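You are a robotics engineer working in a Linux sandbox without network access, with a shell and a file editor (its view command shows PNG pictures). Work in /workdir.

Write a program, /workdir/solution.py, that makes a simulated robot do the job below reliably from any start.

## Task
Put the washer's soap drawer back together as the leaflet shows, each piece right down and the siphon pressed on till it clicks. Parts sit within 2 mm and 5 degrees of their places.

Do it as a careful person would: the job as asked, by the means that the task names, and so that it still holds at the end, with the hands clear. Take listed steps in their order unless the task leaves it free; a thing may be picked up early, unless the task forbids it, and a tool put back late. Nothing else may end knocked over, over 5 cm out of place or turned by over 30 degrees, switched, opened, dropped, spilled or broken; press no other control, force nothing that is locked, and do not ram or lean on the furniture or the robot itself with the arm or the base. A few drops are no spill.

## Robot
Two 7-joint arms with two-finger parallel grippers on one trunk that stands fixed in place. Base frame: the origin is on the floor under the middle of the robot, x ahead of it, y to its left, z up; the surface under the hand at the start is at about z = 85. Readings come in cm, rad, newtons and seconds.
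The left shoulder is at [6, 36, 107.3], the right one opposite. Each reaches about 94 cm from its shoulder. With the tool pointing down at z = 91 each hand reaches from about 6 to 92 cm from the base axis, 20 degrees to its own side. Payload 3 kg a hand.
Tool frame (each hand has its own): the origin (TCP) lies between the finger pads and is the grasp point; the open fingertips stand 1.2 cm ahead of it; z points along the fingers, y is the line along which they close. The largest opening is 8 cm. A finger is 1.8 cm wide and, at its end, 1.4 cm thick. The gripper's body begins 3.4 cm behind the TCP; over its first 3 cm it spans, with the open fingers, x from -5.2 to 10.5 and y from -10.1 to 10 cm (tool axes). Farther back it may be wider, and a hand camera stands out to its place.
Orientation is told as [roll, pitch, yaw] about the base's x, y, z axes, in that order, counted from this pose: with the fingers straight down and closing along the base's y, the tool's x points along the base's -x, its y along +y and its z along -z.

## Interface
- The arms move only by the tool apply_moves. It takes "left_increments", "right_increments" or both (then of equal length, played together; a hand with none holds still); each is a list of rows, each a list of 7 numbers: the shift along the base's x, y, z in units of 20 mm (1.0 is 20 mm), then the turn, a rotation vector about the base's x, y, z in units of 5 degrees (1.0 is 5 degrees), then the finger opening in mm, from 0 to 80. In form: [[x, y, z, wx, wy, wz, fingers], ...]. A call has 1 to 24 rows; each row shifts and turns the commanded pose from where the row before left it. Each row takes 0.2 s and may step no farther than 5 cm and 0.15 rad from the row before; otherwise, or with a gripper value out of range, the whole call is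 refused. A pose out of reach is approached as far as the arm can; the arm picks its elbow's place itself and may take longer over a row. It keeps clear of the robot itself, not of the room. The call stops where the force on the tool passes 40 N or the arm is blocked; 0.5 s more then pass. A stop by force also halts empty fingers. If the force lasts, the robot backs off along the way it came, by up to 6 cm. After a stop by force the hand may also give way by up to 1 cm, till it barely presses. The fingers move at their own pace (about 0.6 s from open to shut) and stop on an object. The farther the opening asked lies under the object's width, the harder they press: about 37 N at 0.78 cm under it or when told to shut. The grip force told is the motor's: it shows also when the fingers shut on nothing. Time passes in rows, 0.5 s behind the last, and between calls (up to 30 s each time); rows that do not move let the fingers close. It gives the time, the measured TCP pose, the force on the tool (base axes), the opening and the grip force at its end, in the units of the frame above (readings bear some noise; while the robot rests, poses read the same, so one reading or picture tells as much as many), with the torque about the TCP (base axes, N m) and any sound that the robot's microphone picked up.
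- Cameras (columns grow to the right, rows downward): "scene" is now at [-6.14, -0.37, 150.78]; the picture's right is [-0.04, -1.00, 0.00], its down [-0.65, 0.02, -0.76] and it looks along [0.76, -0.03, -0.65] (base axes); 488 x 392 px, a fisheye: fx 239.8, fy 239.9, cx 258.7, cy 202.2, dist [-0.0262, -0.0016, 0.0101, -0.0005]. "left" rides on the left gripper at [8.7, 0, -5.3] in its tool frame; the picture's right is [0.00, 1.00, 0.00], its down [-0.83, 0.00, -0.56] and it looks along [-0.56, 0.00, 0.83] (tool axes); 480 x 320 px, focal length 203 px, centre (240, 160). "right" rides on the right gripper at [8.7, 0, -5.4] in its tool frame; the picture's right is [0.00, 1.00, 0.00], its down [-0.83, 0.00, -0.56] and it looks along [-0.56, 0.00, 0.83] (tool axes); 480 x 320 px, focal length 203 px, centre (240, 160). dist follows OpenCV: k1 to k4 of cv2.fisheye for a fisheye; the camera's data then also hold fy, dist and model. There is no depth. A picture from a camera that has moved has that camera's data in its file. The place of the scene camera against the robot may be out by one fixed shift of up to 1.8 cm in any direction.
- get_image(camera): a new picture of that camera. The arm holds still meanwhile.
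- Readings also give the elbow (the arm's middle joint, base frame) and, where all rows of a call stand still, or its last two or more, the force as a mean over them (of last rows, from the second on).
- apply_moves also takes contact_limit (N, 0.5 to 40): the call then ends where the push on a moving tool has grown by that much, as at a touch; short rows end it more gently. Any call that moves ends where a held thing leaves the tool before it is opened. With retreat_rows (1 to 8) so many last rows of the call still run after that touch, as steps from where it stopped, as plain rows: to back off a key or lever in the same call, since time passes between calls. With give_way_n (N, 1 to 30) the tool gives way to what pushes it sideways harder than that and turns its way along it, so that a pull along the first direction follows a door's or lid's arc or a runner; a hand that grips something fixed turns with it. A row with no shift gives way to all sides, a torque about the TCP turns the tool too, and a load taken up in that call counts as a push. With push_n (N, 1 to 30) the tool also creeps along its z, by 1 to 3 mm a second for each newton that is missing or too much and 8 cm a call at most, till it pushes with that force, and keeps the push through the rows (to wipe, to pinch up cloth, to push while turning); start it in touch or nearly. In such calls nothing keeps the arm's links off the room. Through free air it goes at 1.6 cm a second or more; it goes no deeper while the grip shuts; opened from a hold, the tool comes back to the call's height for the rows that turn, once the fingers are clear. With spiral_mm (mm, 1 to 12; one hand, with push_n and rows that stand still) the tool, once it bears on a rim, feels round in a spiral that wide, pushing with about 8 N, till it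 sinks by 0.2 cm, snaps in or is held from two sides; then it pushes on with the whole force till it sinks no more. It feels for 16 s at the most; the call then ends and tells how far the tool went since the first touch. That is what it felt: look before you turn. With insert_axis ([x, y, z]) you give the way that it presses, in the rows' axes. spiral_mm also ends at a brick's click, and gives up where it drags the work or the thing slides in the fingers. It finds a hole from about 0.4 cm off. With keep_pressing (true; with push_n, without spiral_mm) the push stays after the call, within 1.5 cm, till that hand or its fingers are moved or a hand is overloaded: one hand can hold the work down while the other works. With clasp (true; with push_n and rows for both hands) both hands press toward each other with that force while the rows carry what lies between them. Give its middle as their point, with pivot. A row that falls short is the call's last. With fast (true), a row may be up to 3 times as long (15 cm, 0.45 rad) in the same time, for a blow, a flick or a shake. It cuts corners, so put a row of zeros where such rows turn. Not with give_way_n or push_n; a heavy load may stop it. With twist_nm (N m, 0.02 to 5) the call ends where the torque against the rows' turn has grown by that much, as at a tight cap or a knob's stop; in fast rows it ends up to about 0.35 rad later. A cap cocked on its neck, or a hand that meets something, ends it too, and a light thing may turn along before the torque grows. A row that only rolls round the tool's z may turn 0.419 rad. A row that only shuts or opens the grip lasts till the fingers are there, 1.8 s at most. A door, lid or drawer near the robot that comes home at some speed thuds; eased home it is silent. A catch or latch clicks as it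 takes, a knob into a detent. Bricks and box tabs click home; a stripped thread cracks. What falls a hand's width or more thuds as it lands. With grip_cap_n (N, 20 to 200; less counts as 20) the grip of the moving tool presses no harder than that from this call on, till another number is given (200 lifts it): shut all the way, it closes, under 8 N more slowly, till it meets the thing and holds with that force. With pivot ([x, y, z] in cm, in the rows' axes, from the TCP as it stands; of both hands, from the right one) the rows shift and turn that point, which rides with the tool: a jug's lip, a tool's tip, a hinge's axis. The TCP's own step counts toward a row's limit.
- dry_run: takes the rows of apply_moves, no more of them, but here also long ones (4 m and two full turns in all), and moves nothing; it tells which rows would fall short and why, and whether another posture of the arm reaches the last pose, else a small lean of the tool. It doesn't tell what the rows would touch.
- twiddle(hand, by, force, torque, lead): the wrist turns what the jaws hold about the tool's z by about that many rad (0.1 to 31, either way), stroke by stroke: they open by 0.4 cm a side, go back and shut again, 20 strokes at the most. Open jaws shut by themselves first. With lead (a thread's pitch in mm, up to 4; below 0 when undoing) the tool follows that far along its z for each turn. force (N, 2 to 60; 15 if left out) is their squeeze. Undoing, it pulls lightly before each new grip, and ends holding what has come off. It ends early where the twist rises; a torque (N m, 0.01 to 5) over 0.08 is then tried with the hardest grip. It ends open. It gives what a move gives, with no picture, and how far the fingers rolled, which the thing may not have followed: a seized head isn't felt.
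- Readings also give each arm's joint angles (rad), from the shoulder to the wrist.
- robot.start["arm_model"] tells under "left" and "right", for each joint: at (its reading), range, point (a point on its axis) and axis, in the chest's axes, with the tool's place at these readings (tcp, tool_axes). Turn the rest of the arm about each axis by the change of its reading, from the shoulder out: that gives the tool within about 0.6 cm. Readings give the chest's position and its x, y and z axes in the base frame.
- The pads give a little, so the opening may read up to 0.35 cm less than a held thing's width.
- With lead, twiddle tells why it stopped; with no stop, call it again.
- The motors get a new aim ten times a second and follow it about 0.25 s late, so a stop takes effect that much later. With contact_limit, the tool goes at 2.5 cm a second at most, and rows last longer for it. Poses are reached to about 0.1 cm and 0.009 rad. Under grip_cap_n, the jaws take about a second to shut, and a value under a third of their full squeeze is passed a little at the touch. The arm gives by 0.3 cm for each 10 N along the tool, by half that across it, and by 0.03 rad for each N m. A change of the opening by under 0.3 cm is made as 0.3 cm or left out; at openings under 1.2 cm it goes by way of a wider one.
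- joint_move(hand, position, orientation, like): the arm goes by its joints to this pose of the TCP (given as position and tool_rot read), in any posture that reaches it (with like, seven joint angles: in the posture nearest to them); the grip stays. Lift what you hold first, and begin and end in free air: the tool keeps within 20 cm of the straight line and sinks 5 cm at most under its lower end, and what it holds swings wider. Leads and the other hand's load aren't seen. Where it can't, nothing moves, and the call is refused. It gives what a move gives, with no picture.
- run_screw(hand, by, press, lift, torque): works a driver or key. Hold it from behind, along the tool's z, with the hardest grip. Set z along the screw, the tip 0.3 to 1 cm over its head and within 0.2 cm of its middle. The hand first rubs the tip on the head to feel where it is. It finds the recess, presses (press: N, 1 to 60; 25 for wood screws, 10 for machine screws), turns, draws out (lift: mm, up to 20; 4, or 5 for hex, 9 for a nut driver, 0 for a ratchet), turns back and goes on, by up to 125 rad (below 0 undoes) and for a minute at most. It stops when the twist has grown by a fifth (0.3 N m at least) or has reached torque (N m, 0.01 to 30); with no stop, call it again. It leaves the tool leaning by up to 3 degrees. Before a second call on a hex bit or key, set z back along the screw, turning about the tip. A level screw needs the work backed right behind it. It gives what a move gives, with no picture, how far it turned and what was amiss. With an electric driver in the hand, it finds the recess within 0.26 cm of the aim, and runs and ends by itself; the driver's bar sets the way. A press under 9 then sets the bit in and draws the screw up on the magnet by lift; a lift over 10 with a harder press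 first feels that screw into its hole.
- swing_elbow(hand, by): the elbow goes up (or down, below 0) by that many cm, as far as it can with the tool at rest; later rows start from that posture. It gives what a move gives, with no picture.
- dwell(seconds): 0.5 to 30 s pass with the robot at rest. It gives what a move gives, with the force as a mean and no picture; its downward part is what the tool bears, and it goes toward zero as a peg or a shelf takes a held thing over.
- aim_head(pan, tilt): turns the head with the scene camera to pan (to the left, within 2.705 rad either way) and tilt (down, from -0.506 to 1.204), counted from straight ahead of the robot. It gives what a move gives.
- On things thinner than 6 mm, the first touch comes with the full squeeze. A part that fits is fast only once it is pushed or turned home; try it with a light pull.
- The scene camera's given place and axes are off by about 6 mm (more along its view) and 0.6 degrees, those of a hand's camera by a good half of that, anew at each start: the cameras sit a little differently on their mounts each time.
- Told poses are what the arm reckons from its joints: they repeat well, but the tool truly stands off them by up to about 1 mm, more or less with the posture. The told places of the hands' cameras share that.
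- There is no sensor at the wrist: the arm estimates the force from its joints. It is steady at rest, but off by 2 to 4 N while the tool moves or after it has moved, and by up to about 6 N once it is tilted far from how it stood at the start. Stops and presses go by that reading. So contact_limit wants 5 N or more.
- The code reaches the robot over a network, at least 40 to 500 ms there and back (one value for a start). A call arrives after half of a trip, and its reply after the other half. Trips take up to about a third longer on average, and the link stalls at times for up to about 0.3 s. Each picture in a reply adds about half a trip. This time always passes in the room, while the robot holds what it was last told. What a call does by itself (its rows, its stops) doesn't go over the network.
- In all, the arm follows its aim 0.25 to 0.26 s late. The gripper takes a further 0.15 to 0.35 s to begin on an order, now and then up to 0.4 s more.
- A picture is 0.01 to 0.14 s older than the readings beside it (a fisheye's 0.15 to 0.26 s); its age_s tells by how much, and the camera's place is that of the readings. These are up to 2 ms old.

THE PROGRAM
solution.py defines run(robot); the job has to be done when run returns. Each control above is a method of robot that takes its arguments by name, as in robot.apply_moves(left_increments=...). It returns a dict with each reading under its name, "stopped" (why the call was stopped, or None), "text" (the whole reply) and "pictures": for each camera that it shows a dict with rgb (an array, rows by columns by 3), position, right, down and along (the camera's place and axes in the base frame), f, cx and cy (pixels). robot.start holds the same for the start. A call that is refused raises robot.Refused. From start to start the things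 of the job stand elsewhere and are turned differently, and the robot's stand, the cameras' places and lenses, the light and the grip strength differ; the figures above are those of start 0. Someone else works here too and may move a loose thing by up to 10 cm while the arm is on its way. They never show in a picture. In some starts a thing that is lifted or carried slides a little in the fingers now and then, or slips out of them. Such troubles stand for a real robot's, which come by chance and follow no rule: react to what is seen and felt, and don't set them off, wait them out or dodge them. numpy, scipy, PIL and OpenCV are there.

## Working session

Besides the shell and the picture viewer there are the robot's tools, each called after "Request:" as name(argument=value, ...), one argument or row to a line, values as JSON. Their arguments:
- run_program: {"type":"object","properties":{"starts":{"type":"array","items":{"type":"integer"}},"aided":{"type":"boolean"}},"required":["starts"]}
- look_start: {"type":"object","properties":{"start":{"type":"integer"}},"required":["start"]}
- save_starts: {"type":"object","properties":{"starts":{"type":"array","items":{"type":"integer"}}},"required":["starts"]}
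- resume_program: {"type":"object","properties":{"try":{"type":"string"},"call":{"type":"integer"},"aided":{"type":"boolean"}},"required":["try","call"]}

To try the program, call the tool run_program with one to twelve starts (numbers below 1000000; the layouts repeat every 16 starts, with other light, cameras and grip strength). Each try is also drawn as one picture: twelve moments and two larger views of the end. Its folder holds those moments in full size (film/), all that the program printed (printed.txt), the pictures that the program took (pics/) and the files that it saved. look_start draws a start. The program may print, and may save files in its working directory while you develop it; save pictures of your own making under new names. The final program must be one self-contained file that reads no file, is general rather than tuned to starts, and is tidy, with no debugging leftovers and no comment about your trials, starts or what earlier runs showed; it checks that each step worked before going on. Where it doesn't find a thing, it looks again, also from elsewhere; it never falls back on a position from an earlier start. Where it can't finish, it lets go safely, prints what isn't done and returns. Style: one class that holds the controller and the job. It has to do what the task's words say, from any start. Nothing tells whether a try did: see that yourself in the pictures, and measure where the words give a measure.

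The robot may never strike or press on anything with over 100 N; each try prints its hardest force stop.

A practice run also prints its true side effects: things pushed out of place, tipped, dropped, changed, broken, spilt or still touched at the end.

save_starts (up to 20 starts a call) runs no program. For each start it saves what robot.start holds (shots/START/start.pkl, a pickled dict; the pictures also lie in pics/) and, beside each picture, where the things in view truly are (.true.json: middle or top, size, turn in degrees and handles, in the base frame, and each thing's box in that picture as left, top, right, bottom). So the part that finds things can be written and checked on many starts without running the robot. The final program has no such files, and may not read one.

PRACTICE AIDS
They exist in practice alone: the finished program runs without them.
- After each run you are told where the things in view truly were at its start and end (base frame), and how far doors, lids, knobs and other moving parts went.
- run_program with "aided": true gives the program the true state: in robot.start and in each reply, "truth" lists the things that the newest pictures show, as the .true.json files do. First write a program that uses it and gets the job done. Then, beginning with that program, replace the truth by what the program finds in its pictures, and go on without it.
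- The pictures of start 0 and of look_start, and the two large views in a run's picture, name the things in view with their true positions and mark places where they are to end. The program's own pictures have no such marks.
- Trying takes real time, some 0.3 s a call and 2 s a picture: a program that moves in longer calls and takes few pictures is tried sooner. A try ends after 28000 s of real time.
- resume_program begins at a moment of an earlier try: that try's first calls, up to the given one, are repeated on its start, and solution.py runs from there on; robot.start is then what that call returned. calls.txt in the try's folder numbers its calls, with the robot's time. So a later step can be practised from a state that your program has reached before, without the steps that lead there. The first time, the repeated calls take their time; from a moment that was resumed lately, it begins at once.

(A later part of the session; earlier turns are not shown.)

```bash
cd /workdir && ls -la . src && cat src/a_geo.py
```

```text
.:
total 88
drwxr-xr-x  8 agent agent 4096 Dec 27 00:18 .
drwxr-xr-x 22 root  root  4096 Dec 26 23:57 ..
-rw-r--r--  1 agent agent 2363 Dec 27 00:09 base.py
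-rw-r--r--  1 agent agent 2054 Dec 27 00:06 cal0.pkl
-rw-r--r--  1 agent agent 3457 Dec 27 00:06 cal0.py
-rw-r--r--  1 agent agent  494 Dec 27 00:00 e1.py
-rw-r--r--  1 agent agent 1488 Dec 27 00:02 e2.py
-rw-r--r--  1 agent agent 1718 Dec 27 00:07 e3.py
-rw-r--r--  1 agent agent 4292 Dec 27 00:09 e4.py
-rw-r--r--  1 agent agent 1013 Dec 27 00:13 e5.py
-rw-r--r--  1 agent agent 2941 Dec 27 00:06 meas.py
-rw-r--r--  1 agent agent  985 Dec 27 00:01 mont.py
drwxr-xr-x  2 agent agent 4096 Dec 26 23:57 pics
drwxr-xr-x  8 agent agent 4096 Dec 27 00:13 runs
drwxr-xr-x 18 agent agent 4096 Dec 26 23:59 shots
-rw-r--r--  1 agent agent 3376 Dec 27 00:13 solution.py
drwxr-xr-x  2 agent agent 4096 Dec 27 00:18 src
drwxr-xr-x  3 agent agent 4096 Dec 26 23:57 start0
-rw-r--r--  1 agent agent  741 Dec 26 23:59 truth_table.py
drwxr-xr-x  2 agent agent 4096 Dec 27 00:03 v

src:
total 44
drwxr-xr-x 2 agent agent  4096 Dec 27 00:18 .
drwxr-xr-x 8 agent agent  4096 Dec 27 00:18 ..
-rw-r--r-- 1 agent agent 14635 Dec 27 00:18 a_geo.py
-rw-r--r-- 1 agent agent 17317 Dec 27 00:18 b_see.py
"""Puts a washer's soap drawer back together with two arms and their cameras.

Lengths are in cm and poses are 4 x 4 matrices. Every piece has a model made of convex solids,
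with its origin at the middle of its foot and its axes as they lie in the finished drawer. The
models are fitted to the edges in the pictures, and they also keep the hands clear of things.
"""
from itertools import product
from types import SimpleNamespace as Record

import cv2
import numpy as np
from scipy.ndimage import gaussian_filter1d
from scipy.spatial import ConvexHull
from scipy.spatial.transform import Rotation


# ---------------------------------------------------------------------------- geometry

def shift(x=0.0, y=0.0, z=0.0):
    pose = np.eye(4)
    pose[:3, 3] = x, y, z
    return pose


def twist(six):
    """The pose given by a shift and a rotation vector in rad."""
    pose = shift(*six[:3])
    pose[:3, :3] = cv2.Rodrigues(np.array(six[3:], float))[0]
    return pose


def turn(x=0.0, y=0.0, z=0.0):
    """The pose given by a rotation vector in degrees."""
    return twist(np.radians([0, 0, 0, x, y, z]))


def axes(y, z, origin=(0, 0, 0)):
    """The pose that has these y and z axes."""
    pose = shift(*origin)
    pose[:3, :3] = np.column_stack([np.cross(y, z), y, z])
    return pose


def inverse(pose):
    return np.linalg.inv(pose)


def carry(pose, points):
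    return np.asarray(points, float) @ pose[:3, :3].T + pose[:3, 3]


def unit(vectors):
    return vectors / np.maximum(np.linalg.norm(vectors, axis=-1, keepdims=True), 1e-9)


def rotation_vector(pose):
    return Rotation.from_matrix(pose[:3, :3]).as_rotvec()


def heading(vector):
    return np.degrees(np.arctan2(vector[1], vector[0]))


def wrapped(degrees):
    return (degrees + 180) % 360 - 180


def ramp(value, low, high):
    return np.clip((value - low) / (high - low), 0, 1)


def spread(start, end, spacing=0.5):
    """Evenly spaced points on a line, and the line's direction at each."""
    start, end = np.array(start, float), np.array(end, float)
    count = max(1, round(np.linalg.norm(end - start) / spacing))
    points = start + (np.arange(count)[:, None] + 0.5) / count * (end - start)
    return points, np.tile(unit(end - start), (count, 1))


def box(xs, ys, zs, bevel=0.0, pose=np.eye(4)):
    """A solid, given by its corners and by the pose that they are counted from."""
    corners = np.array(list(product(xs, ys, zs)), float)
    if bevel:
        inward = bevel * np.sign(corners.mean(0) - corners)
        corners = np.vstack([corners + inward * (1 - np.eye(3)[k]) for k in range(3)])
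    return corners, pose


def ring(radius, z, count=24):
    angles = np.arange(count) * 2 * np.pi / count
    return np.column_stack([radius * np.cos(angles), radius * np.sin(angles), np.full(count, z)])


def rod(radius, low, high, bevel=0.08):
    rings = [ring(radius - bevel, low), ring(radius, low + bevel),
             ring(radius, high - bevel), ring(radius - bevel, high)]
    return np.vstack(rings), np.eye(4)


def boxes_round(solids):
    """The bounding boxes of solids, as their poses and their half sizes."""
    frames = [pose @ shift(*(points.min(0) + points.max(0)) / 2) for points, pose in solids]
    return np.array(frames), np.array([np.ptp(points, axis=0) / 2 for points, _ in solids])


def placed(pose, boxes):
    return pose @ boxes[0], boxes[1]


def joined(groups):
    groups = [(np.zeros((0, 4, 4)), np.zeros((0, 3)))] + list(groups)
    return tuple(np.concatenate(column) for column in zip(*groups))


def clearance(first, second):
    """How far two sets of boxes are apart at least, by separating axes; below 0 they overlap."""
    (frames_a, half_a), (frames_b, half_b) = first, second
    if not len(half_a) or not len(half_b):
        return np.inf
    relative = np.linalg.inv(frames_a)[:, None] @ frames_b[None]
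    rot, offset = relative[..., :3, :3], relative[..., :3, 3]
    by_a = abs(offset) - half_a[:, None] - np.einsum("nmij,mj->nmi", abs(rot), half_b)
    by_b = (abs(np.einsum("nmij,nmi->nmj", rot, offset)) - half_b[None]
            - np.einsum("nmij,ni->nmj", abs(rot), half_a))
    apart = np.maximum(by_a.max(2), by_b.max(2))
    a, b = np.nonzero(apart < 2.0)
    if len(a):
        rot, offset = rot[a, b], offset[a, b]
        lines = np.cross(np.eye(3)[None, :, None], rot.transpose(0, 2, 1)[:, None])
        lines = lines.reshape(-1, 9, 3)
        length = np.linalg.norm(lines, axis=2)
        by_edges = (abs(lines @ offset[..., None]) - abs(lines) @ half_a[a, :, None]
                    - abs(lines @ rot) @ half_b[b, :, None])[..., 0] / np.maximum(length, 1e-6)
        apart[a, b] = np.maximum(apart[a, b], np.where(length > 0.01, by_edges, -np.inf).max(1))
    return apart.min()


def in_the_way(boxes, eye, points, beyond=False):
    """Which rays from the eye meet a box before their point, or also beyond it."""
    rays = (points - eye).astype(np.float32)
    end = np.inf if beyond else 1 - 0.25 / np.linalg.norm(rays, axis=1)
    met = np.zeros(len(points), bool)
    for frame, half in zip(*boxes):
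        rot = frame[:3, :3].astype(np.float32)
        start = (eye - frame[:3, 3]) @ rot
        pace = 1 / (rot.T @ rays.T + 1e-12)
        middle, span = -start[:, None] * pace, half[:, None] * abs(pace)
        enter, leave = (middle - span).max(0), (middle + span).min(0)
        met |= (enter < leave) & (enter < end) & (leave > 0)
    return met


def pierces(hulls, eye, points):
    """Which endless rays from the eye through the points meet one of these convex solids."""
    met = np.zeros(len(points), bool)
    for planes in hulls:
        pace = (points - eye) @ planes[:, :3].T
        at = -(planes[:, :3] @ eye + planes[:, 3]) / np.where(pace == 0, 1e-12, pace)
        enter = np.where(pace < 0, at, 0).max(1)
        met |= enter < np.where(pace >= 0, at, np.inf).min(1)
    return met


# ---------------------------------------------------------------------------- models

def model(colour, solids, rests, lines=(), hole=None, **more):
    """A thing's solids and the points on its edges, each with the normals of its two faces.

    rests: the ways it can lie, each a turn and the height of its most telling cross section.
    lines: thin marks on it, each from a point to a point, and 1 if light or -1 if dark.
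    hole: the middle, radius and depth of a round hole through a plate.
    """
    hulls, edges = [], []
    for points, _ in solids:
        hull = ConvexHull(points)
        hulls.append(np.unique(hull.equations.round(6), axis=0))
        for face, neighbours in enumerate(hull.neighbors):
            for other in neighbours[neighbours > face]:
                normals = hull.equations[[face, other], :3]
                if normals[0] @ normals[1] < 0.9999:
                    ends = points[np.intersect1d(hull.simplices[face], hull.simplices[other])]
                    if np.linalg.norm(ends[0] - ends[1]) > 0.15:
                        edges += [(*spot, normals, False) for spot in zip(*spread(*ends))]
    if hole:
        middle, radius, depth = hole
        for way, up in product(ring(1.0, 0.0), (-1, 1)):
            edges.append((middle + radius * way + [0, 0, up * depth / 2], np.cross([0, 0, 1], way),
                          np.array([-way, [0, 0, up]]), True))
    points, along, normals, inner = map(np.array, zip(*edges))
    marks = [(*spot, sign) for start, end, sign in lines for spot in zip(*spread(start, end, 0.4))]
    return Record(colour=colour, hulls=hulls, boxes=boxes_round(solids), rests=rests,
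                  corners=np.vstack([corners for corners, _ in solids]),
                  points=points, along=along, normals=normals, inner=inner,
                  marks=[np.array(column) for column in zip(*marks)], **more)


def pinches(tip, closing, approach, width, leans, final=False, on_ground=False):
    """Grasps whose fingertips reach to tip, leaning about the closing line, both ways round."""
    grasps = []
    for lean, way in product(leans, (1, -1)):
        base = axes(way * np.array(closing), approach, tip)
        sin, cos = np.sin(np.radians(lean)), np.cos(np.radians(lean))
        pose = base @ shift(-0.35 * sin, 0, -1.2 * cos - 0.9 * abs(sin)) @ turn(y=lean)
        grasps.append(Record(pose=pose, width=width, final=final, on_ground=on_ground, cost=0.0))
    return grasps


def dearer(grasps, cost):
    return [Record(**{**vars(grasp), "cost": cost}) for grasp in grasps]


X, Y, Z = np.eye(3)
LEANS = (0, -10, 10, -20, 20, -30, 30)
FEW_LEANS = (0, -25, 25)


def plate(colour, width, slot, holder):
    grasps = pinches((0, 0, 4.9), Y, -Z, 0.3, LEANS, final=True)
    for side in (1, -1):
        grasps += pinches((0, 0.1 * side, 1.3), X, side * Y, width, (0,), on_ground=True)
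        grasps += dearer(pinches((0, 0.1 * side, 3.3), Z, side * Y, 6.6, (0,), on_ground=True), 2)
        grasps += dearer(pinches((side * (width / 2 - 1.4), 0, 1.5), Y, -side * X, 0.3, LEANS), 1)
    grasps += dearer(pinches((0, 0, 1.5), Y, Z, 0.3, LEANS), 1)
    return model(colour, [box((-width / 2, width / 2), (-0.15, 0.15), (0, 4.4)),
                          box((-1.1, 1.1), (-0.15, 0.15), (4.4, 6.6))],
                 rests=[(turn(x=90), 0.25)], grasps=grasps, seat=shift(*slot, 0.4), entry=4.6,
                 spins=(0, 180), holder=shift(*holder, 0))


def siphon():
    grasps = pinches((0, 0, 5.1), Y, -Z, 1.4, (0, 15, -15, 30, -30), final=True)
    for roll, (z, width, cost) in product((0, -20, 20), ((1.1, 1.8, 0), (2.5, 1.8, 1), (5.5, 1.4, 1))):
        down, across = (turn(z=roll)[:3, k] for k in (0, 1))
        grasps += dearer(pinches((0.75 - abs(roll) / 45) * down + z * Z, across, down, width,
                                 (0, -15, 15, -30, 30)), cost + abs(roll) / 20)
    return model("blue", [rod(0.9, 0, 3.4), rod(0.7, 3.3, 6.8)],
                 rests=[(turn(y=90), 0.9), (turn(), 3.0)], grasps=grasps,
                 seat=shift(3.0, -7.2, 0.4), entry=3.2, spins=range(0, 360, 15))


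def cover():
    grasps = pinches((0, 2.15, 1.05), X, -Z, 0.8, LEANS, final=True)
    grasps += dearer(pinches((0, 2.15, 1.05), Y, -Z, 3.2, LEANS, final=True), 1.5)
    for y in (-3.2, 3.2):
        grasps += dearer(pinches((0, y, 1.3), X, Z, 5.1, LEANS), 1)
        grasps += dearer(pinches((0, y, 0.15), X, -Z, 5.1, LEANS), 2)
    solids = [box((-2.55, 2.55), (-4.75, 4.75), (0.62, 0.87)),
              box((-2.1, 2.1), (-4.3, 4.3), (0, 0.62)),
              box((-0.4, 0.4), (0.55, 3.75), (0.8, 2.5), bevel=0.08)]
    rests = [(turn(), 0.8), (turn(y=180 - 33), 1.5), (turn(y=180 + 33), 1.5), (turn(x=197), 1.5)]
    return model("blue", solids, rests, hole=(np.array([0, -1.95, 0.745]), 0.85, 0.25),
                 grasps=grasps, seat=shift(3.0, -5.25, 4.38), entry=2.3, spins=(0,))


def front():
    grasps = []
    for x in (0, -1.2, 1.2, -2.5, 2.5, -4.5, 4.5):
        grasps += dearer(pinches((x, 0, 5.3), Y, -Z, 1.6, LEANS, final=True), abs(x) / 4)
    for x in (-5.0, 5.0):
        grasps += pinches((x, 0.6, 3.5), Z, Y, 7.0, FEW_LEANS)
        grasps += pinches((x, -0.8, 3.5), Z, -Y, 7.0, FEW_LEANS)
        grasps += dearer(pinches((x, -0.35, 1.7), Y, Z, 1.6, FEW_LEANS), 2)
    solids = [box((-6.8, 6.8), (-0.8, 0.8), (0, 7), bevel=0.18),
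              box((-6.7, -5.65), (-1.5, -0.7), (0, 5)), box((5.65, 6.7), (-1.5, -0.7), (0, 5)),
              box((-6.7, 6.7), (-1.5, -0.7), (4.85, 5.1))]
    return model("white", solids, [(turn(), 6.5), (turn(x=90), 2.0), (turn(x=-90), 1.4)],
                 grasps=grasps, seat=shift(0, 10.82, 0.15), entry=4.85, spins=(0,))


def shell():
    solids = [box((x - 0.1, x + 0.1), (-9.8, 9.8), (0, 5)) for x in (-5.4, 0.6, 5.4)]
    solids += [box((-5.3, 5.3), (-10, -9.8), (0, 5)), box((-6.05, 6.05), (9.8, 10), (0, 5)),
               box((-5.3, 5.3), (-9.8, 9.8), (0.05, 0.45)), box((2.6, 3.4), (-7.6, -6.8), (0.4, 3.5))]
    lines = [((x - 0.65, y, 0.52), (x + 0.65, y, 0.52), -1)
             for x, y in ((3.0, 5.02), (-2.4, 4.37), (-2.4, 3.68))]
    lines.append(((0.6, -9, 5), (0.6, 9, 5), 1))
    return model("white", solids, [(turn(), 4.9)], lines)


MODELS = {
    "mat": model("green", [box((-9.3, 9.3), (-27.85, 27.85), (-0.05, 0))], [(turn(), 0.02)]),
    "shell": shell(),
    "gate": plate("blue", 5.5, slot=(-2.4, -3.5), holder=(-5.2, 15.5)),
    "divider": plate("grey", 4.35, slot=(3.0, 0.0), holder=(3.3, 15.5)),
    "siphon": siphon(),
    "cover": cover(),
    "front": front(),
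}
ORDER = ("gate", "divider", "siphon", "cover", "front")

# The workplace, counted from the middle of the kit board's mat.
BOARD_HEIGHT = 1.1
GROUND = boxes_round([box((-60, 60), (-90, 90), (-9, -BOARD_HEIGHT)),
                      box((-9.5, 9.5), (-28, 28), (-9, 0))])
LEAFLET = boxes_round([box((0, 0.6), (-7, 35), (0, 30.6), pose=shift(10.2, 0, -1.1) @ turn(y=14.8)),
                       box((10.2, 22.5), (-7, 35), (-1.1, -0.7))])
HOLDERS = boxes_round([box((x - 1.7, x + 1.7), (15.5 + y - 0.35, 15.5 + y + 0.35), (0, 1.4))
                       for x, y in product((-5.2, 3.3), (-0.55, 0.55))])
KEEP_OUT = boxes_round([box((19.4, 60), (-90, 90), (-2, 6)),     # machines along the wall
                        box((21.4, 60), (-90, 90), (-2, 60)),
                        box((12, 22), (-18.5, -13.5), (30, 40)),  # the press's lever
                        box((16, 60), (-90, -45), (-2, 23)),      # till
                        box((-9, 4), (-90, -45), (-2, 2)),        # button tray
                        box((-8, -1), (30.7, 43.5), (-2, 3.2)),   # brush
                        box((-10, 60), (48, 90), (-2, 4)),        # soap and scale
                        box((16, 60), (37, 90), (-2, 20))])       # printer

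# The robot: the side of each arm, and the hand in its tool frame.
SIDES = {"left": 1, "right": -1}
OTHER = {"left": "right", "right": "left"}
DOWN = turn(y=180)
FINGER = boxes_round([box((-0.9, 0.9), (0, 1.45), (-0.5, 1.2)), box((-1, 1), (0.8, 2.05), (-1.4, -0.5)),
                      box((-1.1, 1.1), (1, 2.65), (-3.6, -1.4))])
PALM = boxes_round([box((-2, 2), (-9.4, 9.4), (-4.6, -3.45)), box((-2.3, 2.3), (-10.2, 10.2), (-10.5, -4.4)),
                    box((-1.25, 1.25), (-1.5, 1.5), (-1.25, 1.25), pose=shift(9.2, 0, -6.6) @ turn(y=-34)),
                    box((2, 8.5), (-1.4, 1.4), (-10, -7)), box((-5.3, -2), (-2, 2), (-8.2, -4.2)),
                    box((-4.6, 4.6), (-4.6, 4.6), (-27, -9.5)), box((4, 9.5), (-4, 4), (-19, -12.5))])
WIDE_OPEN = 8.0


def fingers(gap):
    return joined(placed(turn(z=way) @ shift(y=gap / 2), FINGER) for way in (0, 180))


def hand_boxes(pose, gap):
    return placed(pose, joined([fingers(gap), PALM]))
```

```bash
cd /workdir && cat src/b_see.py && cat base.py && cat mont.py && cat meas.py
```

```text
class DrawerJob:
    """Finds the pieces, and fits them in the leaflet's order. A step that goes wrong raises
    RuntimeError, and the piece is then taken up again from wherever it is."""

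    def __init__(self, robot):
        self.robot = robot
        self.state = robot.start
        self.aim = {hand: self.tool(hand) for hand in SIDES}
        self.opening = {hand: WIDE_OPEN for hand in SIDES}
        self.shoulder = {hand: np.add(robot.start["chest position"],
                                      robot.start["arm_model"][hand]["point"][0]) for hand in SIDES}
        self.lens = {hand: inverse(self.tool(hand)) @ self.told_camera(robot.start["pictures"][hand])
                     for hand in SIDES}
        self.mount_error = {hand: np.zeros(6) for hand in SIDES}
        self.gain = {}
        self.places = {}    # the poses of the things that lie about or sit in the drawer
        self.held = None    # the piece in a hand: its name, the hand and the grasp
        self.done = []
        self.sounds = ""

    # ------------------------------------------------------------------------ pictures

    @staticmethod
    def told_camera(picture):
        left, _, right = np.linalg.svd(np.column_stack([picture[k] for k in ("right", "down", "along")]))
        pose = shift(*picture["position"])
        pose[:3, :3] = left @ right
        return pose

    def take_view(self, camera):
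        """A new picture, with all that is needed to project into it."""
        picture = self.robot.get_image(camera=camera)["pictures"][camera]
        hands = [hand_boxes(self.tool(hand), self.gap(hand)) if hand != camera
                 else placed(self.tool(hand), fingers(self.gap(hand))) for hand in SIDES]
        view = Record(camera=camera, picture=picture, told=self.told_camera(picture),
                      error=np.zeros(6), hands=joined(hands))
        self.classify(view)
        return view

    def classify(self, view):
        """Marks how well each pixel matches each colour."""
        view.rgb = view.picture["rgb"].astype(np.float32) * self.gain.get(view.camera, np.float32(1))
        red, green, blue = cv2.split(cv2.GaussianBlur(view.rgb, (0, 0), 0.7) + 3)
        red, blue = red / green, blue / green
        neutral = ramp(blue, 0.8, 0.88) * ramp(blue, 1.26, 1.16)
        pale = neutral * ramp(red, 0.75, 0.81) * ramp(red, 1.2, 1.1)
        view.match = {"blue": ramp(blue, 1.13, 1.3) * ramp(red / blue, 0.72, 0.6),
                      "green": neutral * ramp(red, 0.85, 0.78) * ramp(red, 0.45, 0.55) * ramp(green, 150, 125),
                      "white": np.maximum(pale * ramp(green, 45, 65), neutral * ramp(green, 140, 170)),
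                      "grey": pale * ramp(green, 35, 50) * ramp(green, 175, 145)}

    def balance_colours(self, views):
        """Takes the camera's colour cast and brightness out, going by the mat."""
        spots = carry(self.places["mat"], list(product(np.arange(-8.5, 9), np.arange(-27, 28), [0])))
        samples = []
        for view in views:
            pixels, inside = self.project(view, spots)
            column, row = pixels[inside].round().astype(int).T
            samples.append(view.picture["rgb"][row, column][view.match["green"][row, column] > 0.5])
        samples = np.vstack(samples).astype(float)
        if len(samples) > 50:
            tint = np.median(samples / samples[:, 1:2], axis=0)
            level = np.clip(80 / np.median(samples[:, 1]), 0.75, 1.35)
            self.gain[views[0].camera] = np.float32(level * np.array([0.69, 1, 1]) / tint)
        for view in views:
            self.classify(view)

    def camera_pose(self, view):
        return view.told @ twist(self.mount_error.get(view.camera, 0) + view.error)

    def project(self, view, points):
        """The pixels of points, and which of them lie in the picture."""
        picture = view.picture
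        local = carry(inverse(self.camera_pose(view)), points)
        flat = local[:, :2] / np.maximum(local[:, 2:], 0.1)
        if picture.get("model") == "fisheye":
            angle = np.arctan(np.linalg.norm(flat, axis=1, keepdims=True))
            flat = unit(flat) * angle * np.polyval([*picture["dist"][::-1], 1], angle ** 2)
        pixels = flat * [picture["f"], picture.get("fy", picture["f"])] + [picture["cx"], picture["cy"]] - 0.5
        size = np.array(picture["rgb"].shape[1::-1])
        return pixels, (local[:, 2] > 2) & (pixels > 3).all(1) & (pixels < size - 4).all(1)

    def things(self, without=(), colour=None):
        """The boxes of the things whose places are known, or of those of one colour."""
        return joined(placed(pose, MODELS[name].boxes) for name, pose in self.places.items()
                      if name != "mat" and name not in without and colour in (None, MODELS[name].colour))

    def hidden(self, view, name, points, behind=None):
        """Which points the view cannot tell about: covered, or with a like colour behind them."""
        eye = self.camera_pose(view)[:3, 3]
        covers, backdrop = [view.hands, self.things([name])], [self.things([name], MODELS[name].colour)]
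        if "mat" in self.places:
            covers += [placed(self.places["mat"], boxes) for boxes in (HOLDERS, LEAFLET)]
            if MODELS[name].colour == "white":
                backdrop.append(placed(self.places["mat"], LEAFLET))
        hidden = in_the_way(joined(covers), eye, points)
        return hidden if behind is None else hidden | in_the_way(joined(backdrop), eye, behind, beyond=True)

    def outline(self, view, name, pose):
        """The points of a thing's outline and marks that the view shows, their outward
        directions, and their kinds: 0 for an edge, 1 or -1 for a light or a dark line."""
        thing = MODELS[name]
        eye = carry(inverse(pose), self.camera_pose(view)[:3, 3])
        facing = np.einsum("nkj,nj->nk", thing.normals, thing.points - eye) < 0
        keep = facing[:, 0] != facing[:, 1]
        points = thing.points[keep]
        outward = unit(np.cross(points - eye, thing.along[keep]))
        outward *= np.sign((outward * thing.normals[keep].sum(1)).sum(1))[:, None]
        keep = thing.inner[keep] | ~pierces(thing.hulls, eye, points + 0.12 * outward)
        points, outward, kinds = points[keep], outward[keep], np.zeros(keep.sum())
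        if thing.marks:
            spots, along, signs = thing.marks
            keep = ~in_the_way(thing.boxes, eye, spots + 0.1 * Z)
            points, kinds = np.vstack([points, spots[keep]]), np.r_[kinds, signs[keep]]
            outward = np.vstack([outward, unit(np.cross(spots - eye, along))[keep]])
        points, outward = carry(pose, points), outward @ pose[:3, :3].T
        keep = self.project(view, points)[1]
        points, outward, kinds = points[keep], outward[keep], kinds[keep]
        outside = points + 0.15 * outward
        hidden = self.hidden(view, name, np.vstack([outside, points - 0.2 * outward]),
                             np.vstack([outside, outside])).reshape(2, -1).any(0)
        return points[~hidden], outward[~hidden], kinds[~hidden]

    def trace(self, view, name, pose, reach):
        """Looks for the real edge within reach pixels across each point of the outline."""
        points, outward, kinds = self.outline(view, name, pose)
        if not len(points):
            return None
        pixels = self.project(view, points)[0]
        eye = self.camera_pose(view)[:3, 3]
        along = unit(self.project(view, points + 0.02 * unit(np.cross(points - eye, outward)))[0] - pixels)
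        across = along[:, ::-1] * [1, -1]
        across *= np.sign(((self.project(view, points + 0.02 * outward)[0] - pixels) * across).sum(1))[:, None]
        steps = np.arange(-reach - 3, reach + 3.1, 0.5)
        grid = pixels[:, None] + steps[:, None] * across[:, None]

        def sample(image):
            return sum(cv2.remap(image, (grid + k * along[:, None]).astype(np.float32), None,
                                 cv2.INTER_LINEAR, borderMode=cv2.BORDER_REPLICATE) for k in (-1, 0, 1)) / 3

        colours, match = sample(view.rgb), sample(view.match[MODELS[name].colour])
        slope = 2 * gaussian_filter1d(colours, 1.2, axis=1, order=1)
        ridge = -4 * kinds[:, None] * gaussian_filter1d(colours.mean(2), 2.0, axis=1, order=2)
        edge = (kinds == 0)[:, None]
        if MODELS[name].colour == "blue":
            step = slope @ [0.6, 0.4, -1.0]
        else:
            step = np.linalg.norm(slope, axis=2) / np.sqrt(3)
        strength = np.where(edge, step, 2 * ridge)
        inside, outside = np.roll(match, 3, axis=1), np.roll(match, -4, axis=1)
        likely = np.where(edge, (0.05 + inside) * (1.25 - outside), 1.0)
        peak = (strength >= np.roll(strength, 1, axis=1)) & (strength > np.roll(strength, -1, axis=1))
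        worth = np.where(peak & (abs(steps) <= reach) & (strength > 2.5),
                         np.sqrt(abs(strength)) * likely * np.exp(-0.5 * (steps / reach) ** 2), 0)
        rows, best = np.arange(len(points)), np.clip(worth.argmax(1), 1, len(steps) - 2)
        before, at, after = (strength[rows, best + k] for k in (-1, 0, 1))
        offset = steps[best] + 0.25 * (before - after) / np.minimum(before - 2 * at + after, -1e-6)
        found = worth[rows, best] > 0.3
        return Record(points=carry(inverse(pose), points[found]), across=across[found], edge=edge[found, 0],
                      pixels=(pixels + offset[:, None] * across)[found], offset=offset[found],
                      likely=np.minimum(likely[rows, best][found], 1), expected=len(points))

    def agreement(self, name, pose, views):
        """The share of a thing's outline that the views bear out."""
        traces = [trace for trace in (self.trace(view, name, pose, 3) for view in views) if trace]
        hits = sum((np.exp(-0.5 * (trace.offset / 0.8) ** 2) * ramp(trace.likely, 0.05, 0.4)).sum()
                   for trace in traces)
        return hits / (sum(trace.expected for trace in traces) + 5)

    @staticmethod
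    def guess(name, pose, spreads, frame=None):
        """A pose to be refined, and how far it may be off along and about the frame's axes."""
        if frame is None:
            frame = shift(*carry(pose, MODELS[name].corners.mean(0)))
        return Record(name=name, pose=pose, frame=frame, spreads=np.array(spreads, float))

    def refine(self, guesses, views, reaches=(8, 5, 3, 2), view_play=0.0, calibrate=False):
        """Fits things to the edges in the views, by robust least squares, and returns their poses.

        view_play: how far each view after the first may be out. calibrate: fit the mounts, too."""
        count, cameras = len(guesses), sorted({view.camera for view in views})
        spreads = [guess.spreads for guess in guesses]
        spreads += [np.repeat([1, 0.015], 3) * max(view_play * (k > 0 or calibrate), 1e-4)
                    for k in range(len(views))]
        spreads += [np.repeat([0.3, 0.006], 3) * (1 if calibrate else 1e-4) for _ in cameras]
        blocks = len(spreads)
        spreads = np.r_[np.concatenate(spreads), np.full(count * len(views), 0.3)]
        values = np.zeros(len(spreads))
        mounts = {camera: self.mount_error[camera] * (not calibrate) for camera in cameras}

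        def apply():
            sixes = values[:6 * blocks].reshape(-1, 6)
            for view, error in zip(views, sixes[count:]):
                view.error = error.copy()
            if calibrate:
                self.mount_error.update({camera: mounts[camera] + error
                                         for camera, error in zip(cameras, sixes[count + len(views):])})
            return [guess.frame @ twist(six) @ inverse(guess.frame) @ guess.pose
                    for guess, six in zip(guesses, sixes)]

        poses = apply()
        for reach in reaches:
            traces = {(g, v): self.trace(views[v], guesses[g].name, poses[g], reach)
                      for g, v in product(range(count), range(len(views)))}
            for scale in (reach / 2.5, reach / 4, reach / 5):
                normal, pull = np.diag(spreads ** -2), values / spreads ** 2
                for (g, v), trace in traces.items():
                    if not trace or not len(trace.points):
                        continue
                    view, swell = views[v], 6 * blocks + g * len(views) + v
                    camera, points = self.camera_pose(view), carry(poses[g], trace.points)
                    miss = ((self.project(view, points)[0] - trace.pixels) * trace.across).sum(1)
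                    miss += values[swell] * trace.edge
                    local = carry(inverse(camera), points)
                    slope = np.column_stack([trace.across, -(trace.across * local[:, :2]).sum(1) / local[:, 2]])
                    slope *= view.picture["f"] / local[:, 2:]
                    to_frame = inverse(guesses[g].frame)
                    own = slope @ (to_frame @ camera)[:3, :3].T
                    by_camera = -np.hstack([slope, np.cross(local, slope)])
                    jacobian = np.zeros((len(miss), len(values)))
                    jacobian[:, 6 * g:6 * g + 6] = np.hstack(
                        [own, np.cross(carry(to_frame, points) - values[6 * g:6 * g + 3], own)])
                    for block in (count + v, count + len(views) + cameras.index(view.camera)):
                        jacobian[:, 6 * block:6 * block + 6] = by_camera
                    jacobian[:, swell] = trace.edge
                    weight = (0.3 + 0.7 * trace.likely) / (1 + (miss / scale) ** 2) ** 2 / max(scale, 0.6) ** 2
                    normal += jacobian.T @ (jacobian * weight[:, None])
                    pull += jacobian.T @ (weight * miss)
                values -= np.linalg.solve(normal, pull)
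                poses = apply()
        return poses

    def candidates(self, name, views, middle, extent, floor, yaws, rests=None):
        """Rough poses of a thing, best first: where its cross section best matches the space that
        has its colour in all views. floor: the height of what it lies on."""
        thing, cell = MODELS[name], 0.4
        xs, ys = (np.arange(at - far, at + far, cell) for at, far in zip(middle, extent))
        found = []
        for rest, height in rests or thing.rests:
            corners = carry(rest, thing.corners)
            lying = shift(*-corners.mean(0)[:2], -corners[:, 2].min()) @ rest
            spots = np.stack(np.meshgrid(xs, ys, [floor + height], indexing="ij"), -1).reshape(-1, 3)
            filled, seen = np.ones(len(spots)), np.zeros(len(spots), bool)
            for view in views:
                pixels, shown = self.project(view, spots)
                shown[shown] = ~self.hidden(view, name, spots[shown], spots[shown])
                column, row = pixels[shown].round().astype(int).T
                filled[shown] = np.minimum(filled[shown], view.match[thing.colour][row, column])
                seen |= shown
            space = np.float32((filled - 0.4) * seen).reshape(len(xs), len(ys))
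            size = int(np.linalg.norm(corners[:, :2] - corners.mean(0)[:2], axis=1).max() / cell) + 5
            for yaw in yaws:
                inner = np.zeros((2 * size + 1,) * 2, np.uint8)
                for frame, half in zip(*placed(turn(z=yaw) @ lying, thing.boxes)):
                    ends = carry(frame, np.array(list(product((-1, 1), repeat=3))) * half)
                    if name == "shell" or ends[:, 2].min() - 0.3 < height < ends[:, 2].max() + 0.3:
                        shape = cv2.convexHull(np.int32((ends[:, 1::-1] / cell + size) * 16))
                        cv2.fillConvexPoly(inner, shape, 1, shift=4)
                outer = cv2.dilate(inner, np.ones((7, 7))) - inner
                score = cv2.filter2D(space, -1, np.float32(inner / inner.sum() - outer / outer.sum()),
                                     borderType=cv2.BORDER_CONSTANT)
                for _ in range(2):
                    i, j = np.unravel_index(score.argmax(), score.shape)
                    found.append((score[i, j], shift(xs[i], ys[j], floor) @ turn(z=yaw) @ lying))
                    score[max(i - 8, 0):i + 9, max(j - 8, 0):j + 9] = -1
        distinct = []
        for score, pose in sorted(found, key=lambda entry: -entry[0]):
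            if score > 0.2 and all(self.mismatch(name, pose, other) > 2.0 for other in distinct):
                distinct.append(pose)
        return distinct

    @staticmethod
    def mismatch(name, pose, other):
        """How far the corners of a thing lie apart between two poses, at the most."""
        thing = MODELS[name]
        corners = np.outer([0, 6.8], Z) if name == "siphon" else thing.corners
        spins = thing.spins if name in ("gate", "divider") else (0,)
        return min(np.linalg.norm(carry(pose @ turn(z=spin), corners) - carry(other, corners), axis=1).max()
                   for spin in spins)

    def best_fit(self, name, poses, views, spreads, frame=None, reaches=(9, 6, 4, 3, 2)):
        """Refines each of the poses; returns the best with its agreement."""
        best = None, 0.0
        for pose in poses:
            pose, = self.refine([self.guess(name, pose, spreads, frame)], views, reaches)
            best = max(best, (pose, self.agreement(name, pose, views)), key=lambda entry: entry[1])
        return best

import numpy as np, pickle
from scipy.spatial.transform import Rotation as Rot
R0=np.diag([-1.,1.,-1.])
def rpy(r=0,p=0,y=0): return Rot.from_euler('xyz',[r,p,y],degrees=True).as_matrix()@R0
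def rz(a): return Rot.from_euler('z',a,degrees=True).as_matrix()
CAM=np.array([8.7,0,-5.35]); 
CR=np.array([[0,1,0],[-0.8275,0,-0.5615],[-0.5615,0,0.8275]]).T
class B:
    def __init__(s,robot):
        s.r=robot; s.last=robot.start; s.n=0
        s.gap={h:min(80,robot.start[h+'_finger_gap']*10) for h in('left','right')}
        s.truth={}; s.cmd={h:s.pose(h) for h in('left','right')}
        s.note(robot.start)
    def note(s,o):
        if 'left_position' in o: s.last=o
        for t in o.get('truth',[]) if not isinstance(o.get('truth'),dict) else o['truth'].get('things',[]): s.truth[t['name']]=t
        return o
    def pose(s,h):
        return np.array(s.last[h+'_position']),Rot.from_euler('xyz',s.last[h+'_tool_rot']).as_matrix()@R0
    def rows(s,h,p,R,gap=None,step=4.0,turn=0.13,frm=None):
        p0,Ra=frm or s.cmd[h]
        if p is None:p=p0
        if R is None:R=Ra
        d=np.array(p)-p0; w=Rot.from_matrix(R@Ra.T).as_rotvec()
        n=max(1,int(np.ceil(max(np.linalg.norm(d)/step,np.linalg.norm(w)/turn))))
        if gap is not None:s.gap[h]=gap
        s.cmd[h]=(np.array(p,float),R)
        return [list(d/n/2)+list(np.degrees(w)/n/5)+[s.gap[h]]]*n
    def go(s,h,p=None,R=None,gap=None,step=4.0,turn=0.13,**k):
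        rows=s.rows(h,p,R,gap,step,turn)
        for i in range(0,len(rows),24):
            o=s.note(s.r.apply_moves(**{h+'_increments':rows[i:i+24]},**k))
            if o['stopped']: print('STOP',o['stopped']); s.cmd[h]=s.pose(h); break
        q,Q=s.pose(h)
        print(h,'->',np.round(p,2) if p is not None else None,'at',q,s.last[h+'_tool_rot'],'F',o[h+'_force'],'gap',o[h+'_finger_gap'],o[h+'_grip_force'],[l for l in o['text'].split('\n') if l.split(':')[0].split('_')[0] not in('time','left','right','chest position','chest axes','head pan, tilt') and 'allow a turn' not in l])
        return o
    def view(s,h,target,R,dist):
        c=np.array(target)-dist*(R@CR[:,2]); return s.go(h,c-R@CAM,R)
    def snap(s,c,name=None):
        o=s.r.get_image(camera=c); s.note(o)
        pickle.dump((o['pictures'][c],s.pose(c) if c!='scene' else None,dict(s.truth)),open(f'{name or s.n}.pkl','wb')); s.n+=1
        return o
import sys,pickle,cv2,numpy as np
def load(f):
    if f.endswith('.pkl'): return pickle.load(open(f,'rb'))[0]['rgb'][...,::-1]
    return cv2.imread(f)
def mont(fs,cols=2,sc=1.5,rot=True,out='v/a.png',crop=None):
    ims=[]
    for f in fs:
        im=load(f) if isinstance(f,str) else f
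        if crop: im=im[crop[1]:crop[3],crop[0]:crop[2]]
        if rot: im=im[::-1,::-1]
        im=cv2.resize(np.ascontiguousarray(im),None,fx=sc,fy=sc,interpolation=cv2.INTER_CUBIC)
        if isinstance(f,str): cv2.putText(im,f.split('/')[-1],(4,14),0,0.5,(0,255,255),1)
        ims.append(im)
    H=max(i.shape[0] for i in ims);W=max(i.shape[1] for i in ims)
    ims=[cv2.copyMakeBorder(i,0,H-i.shape[0],0,W-i.shape[1],0) for i in ims]
    while len(ims)%cols: ims.append(np.zeros_like(ims[0]))
    cv2.imwrite(out,np.vstack([np.hstack(ims[i:i+cols]) for i in range(0,len(ims),cols)]))
if __name__=='__main__':
    mont(sys.argv[4:],int(sys.argv[1]),float(sys.argv[2]),bool(int(sys.argv[3])))
import pickle,numpy as np,cv2
from scipy.spatial.transform import Rotation as Rot
from scipy.optimize import least_squares
from scipy.ndimage import map_coordinates,gaussian_filter
def load(f): return pickle.load(open(f,'rb'))[0]
def cam(p,d=np.zeros(6)):
    R=np.array([p['right'],p['down'],p['along']]).T
    u,_,vt=np.linalg.svd(R);R=u@vt
    return R@Rot.from_rotvec(d[3:6]).as_matrix(),np.array(p['position'])+R@d[:3]
def proj(p,X,d=np.zeros(6)):
    R,c=cam(p,d); Y=(np.asarray(X)-c)@R
    f=p['f']*(1+(d[6] if len(d)>6 else 0))
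    return np.stack([p['cx']-.5+f*Y[...,0]/Y[...,2],p['cy']-.5+f*Y[...,1]/Y[...,2]],-1)
def rect(p,o,u,v,ur,vr,d=np.zeros(6),s=60,grid=1.0,gain=None):
    a=np.arange(ur[0],ur[1],1/s);b=np.arange(vr[0],vr[1],1/s)
    X=np.array(o)+a[None,:,None]*np.array(u)+b[:,None,None]*np.array(v)
    q=proj(p,X,d).astype(np.float32)
    im=cv2.remap(np.ascontiguousarray(p['rgb'][...,::-1]),q[...,0],q[...,1],cv2.INTER_CUBIC)
    if gain: im=np.clip((im.astype(float)-gain[0])*255/(gain[1]-gain[0]),0,255).astype(np.uint8)
    if grid:
      for x in np.arange(np.ceil(ur[0]/grid)*grid,ur[1],grid):
        i=int(round((x-ur[0])*s))
        cv2.putText(im,'%g'%round(x,2),(i+2,12),0,.4,(0,255,255),1)
        for y in np.arange(np.ceil(vr[0]/grid)*grid,vr[1],grid):
            j=int(round((y-vr[0])*s)); cv2.drawMarker(im,(i,j),(0,0,255),cv2.MARKER_CROSS,7,1)
      for y in np.arange(np.ceil(vr[0]/grid)*grid,vr[1],grid):
        cv2.putText(im,'%g'%round(y,2),(0,int((y-vr[0])*s)-2),0,.4,(0,255,255),1)
    return im

def finger_mask(q):
    u,v=q[...,0],q[...,1]
    return (v>215)&(np.abs(u-240)>70)&(np.abs(u-240)<125+(v-215)*1.0)
def seg(a,b,n):
    a,b=np.array(a,float),np.array(b,float);t=(np.arange(n)+.5)/n
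    return a+t[:,None]*(b-a),np.tile((b-a)/np.linalg.norm(b-a),(n,1))
def box_hit(c,X,lo,hi,eps=0.05):
    d=X-c;L=np.linalg.norm(d,axis=1);d=d/L[:,None]
    with np.errstate(all='ignore'):
        t1=(np.array(lo)-c)/d;t2=(np.array(hi)-c)/d
    tn=np.minimum(t1,t2).max(1);tf=np.maximum(t1,t2).min(1)
    return (tn<tf-1e-3)&(tn<L-eps)&(tf>0)
def search(img,q,n,R,mode,thr):
    # mode +1: rising along n, -1 falling, 2 bright ridge, -2 dark ridge
    s=np.arange(-R-2,R+2.01,.25);t=np.stack([-n[:,1],n[:,0]],1)
    P=0
    for k in(-1,0,1):
        z=q[:,None]+s[None,:,None]*n[:,None]+k*t[:,None]
        P=P+map_coordinates(img,[z[...,1],z[...,0]],order=1,mode='nearest')/3
    from scipy.ndimage import gaussian_filter1d as g1
    G1=g1(P,2.4,axis=1,order=1)*4; G2=-g1(P,4,axis=1,order=2)*16
    G=np.where((np.abs(mode)==1)[:,None],G1,G2)*np.sign(mode)[:,None]
    W=G*np.exp(-.5*(s/R)**2);W[:,np.abs(s)>R]=-1e9
    i=W.argmax(1);r=np.arange(len(q))
    for _ in range(3): i=np.clip(i+(G[r,i+1]>G[r,i])*1-(G[r,i-1]>G[r,i])*1,2,len(s)-3)
    a,b,c=G[r,i-1],G[r,i],G[r,i+1]
    off=s[i]+.25*np.clip(.5*(a-c)/np.minimum(a-2*b+c,-1e-9),-1,1)
    return off,(b>thr)&(np.abs(off)<R)&(b>=a)&(b>=c)
```

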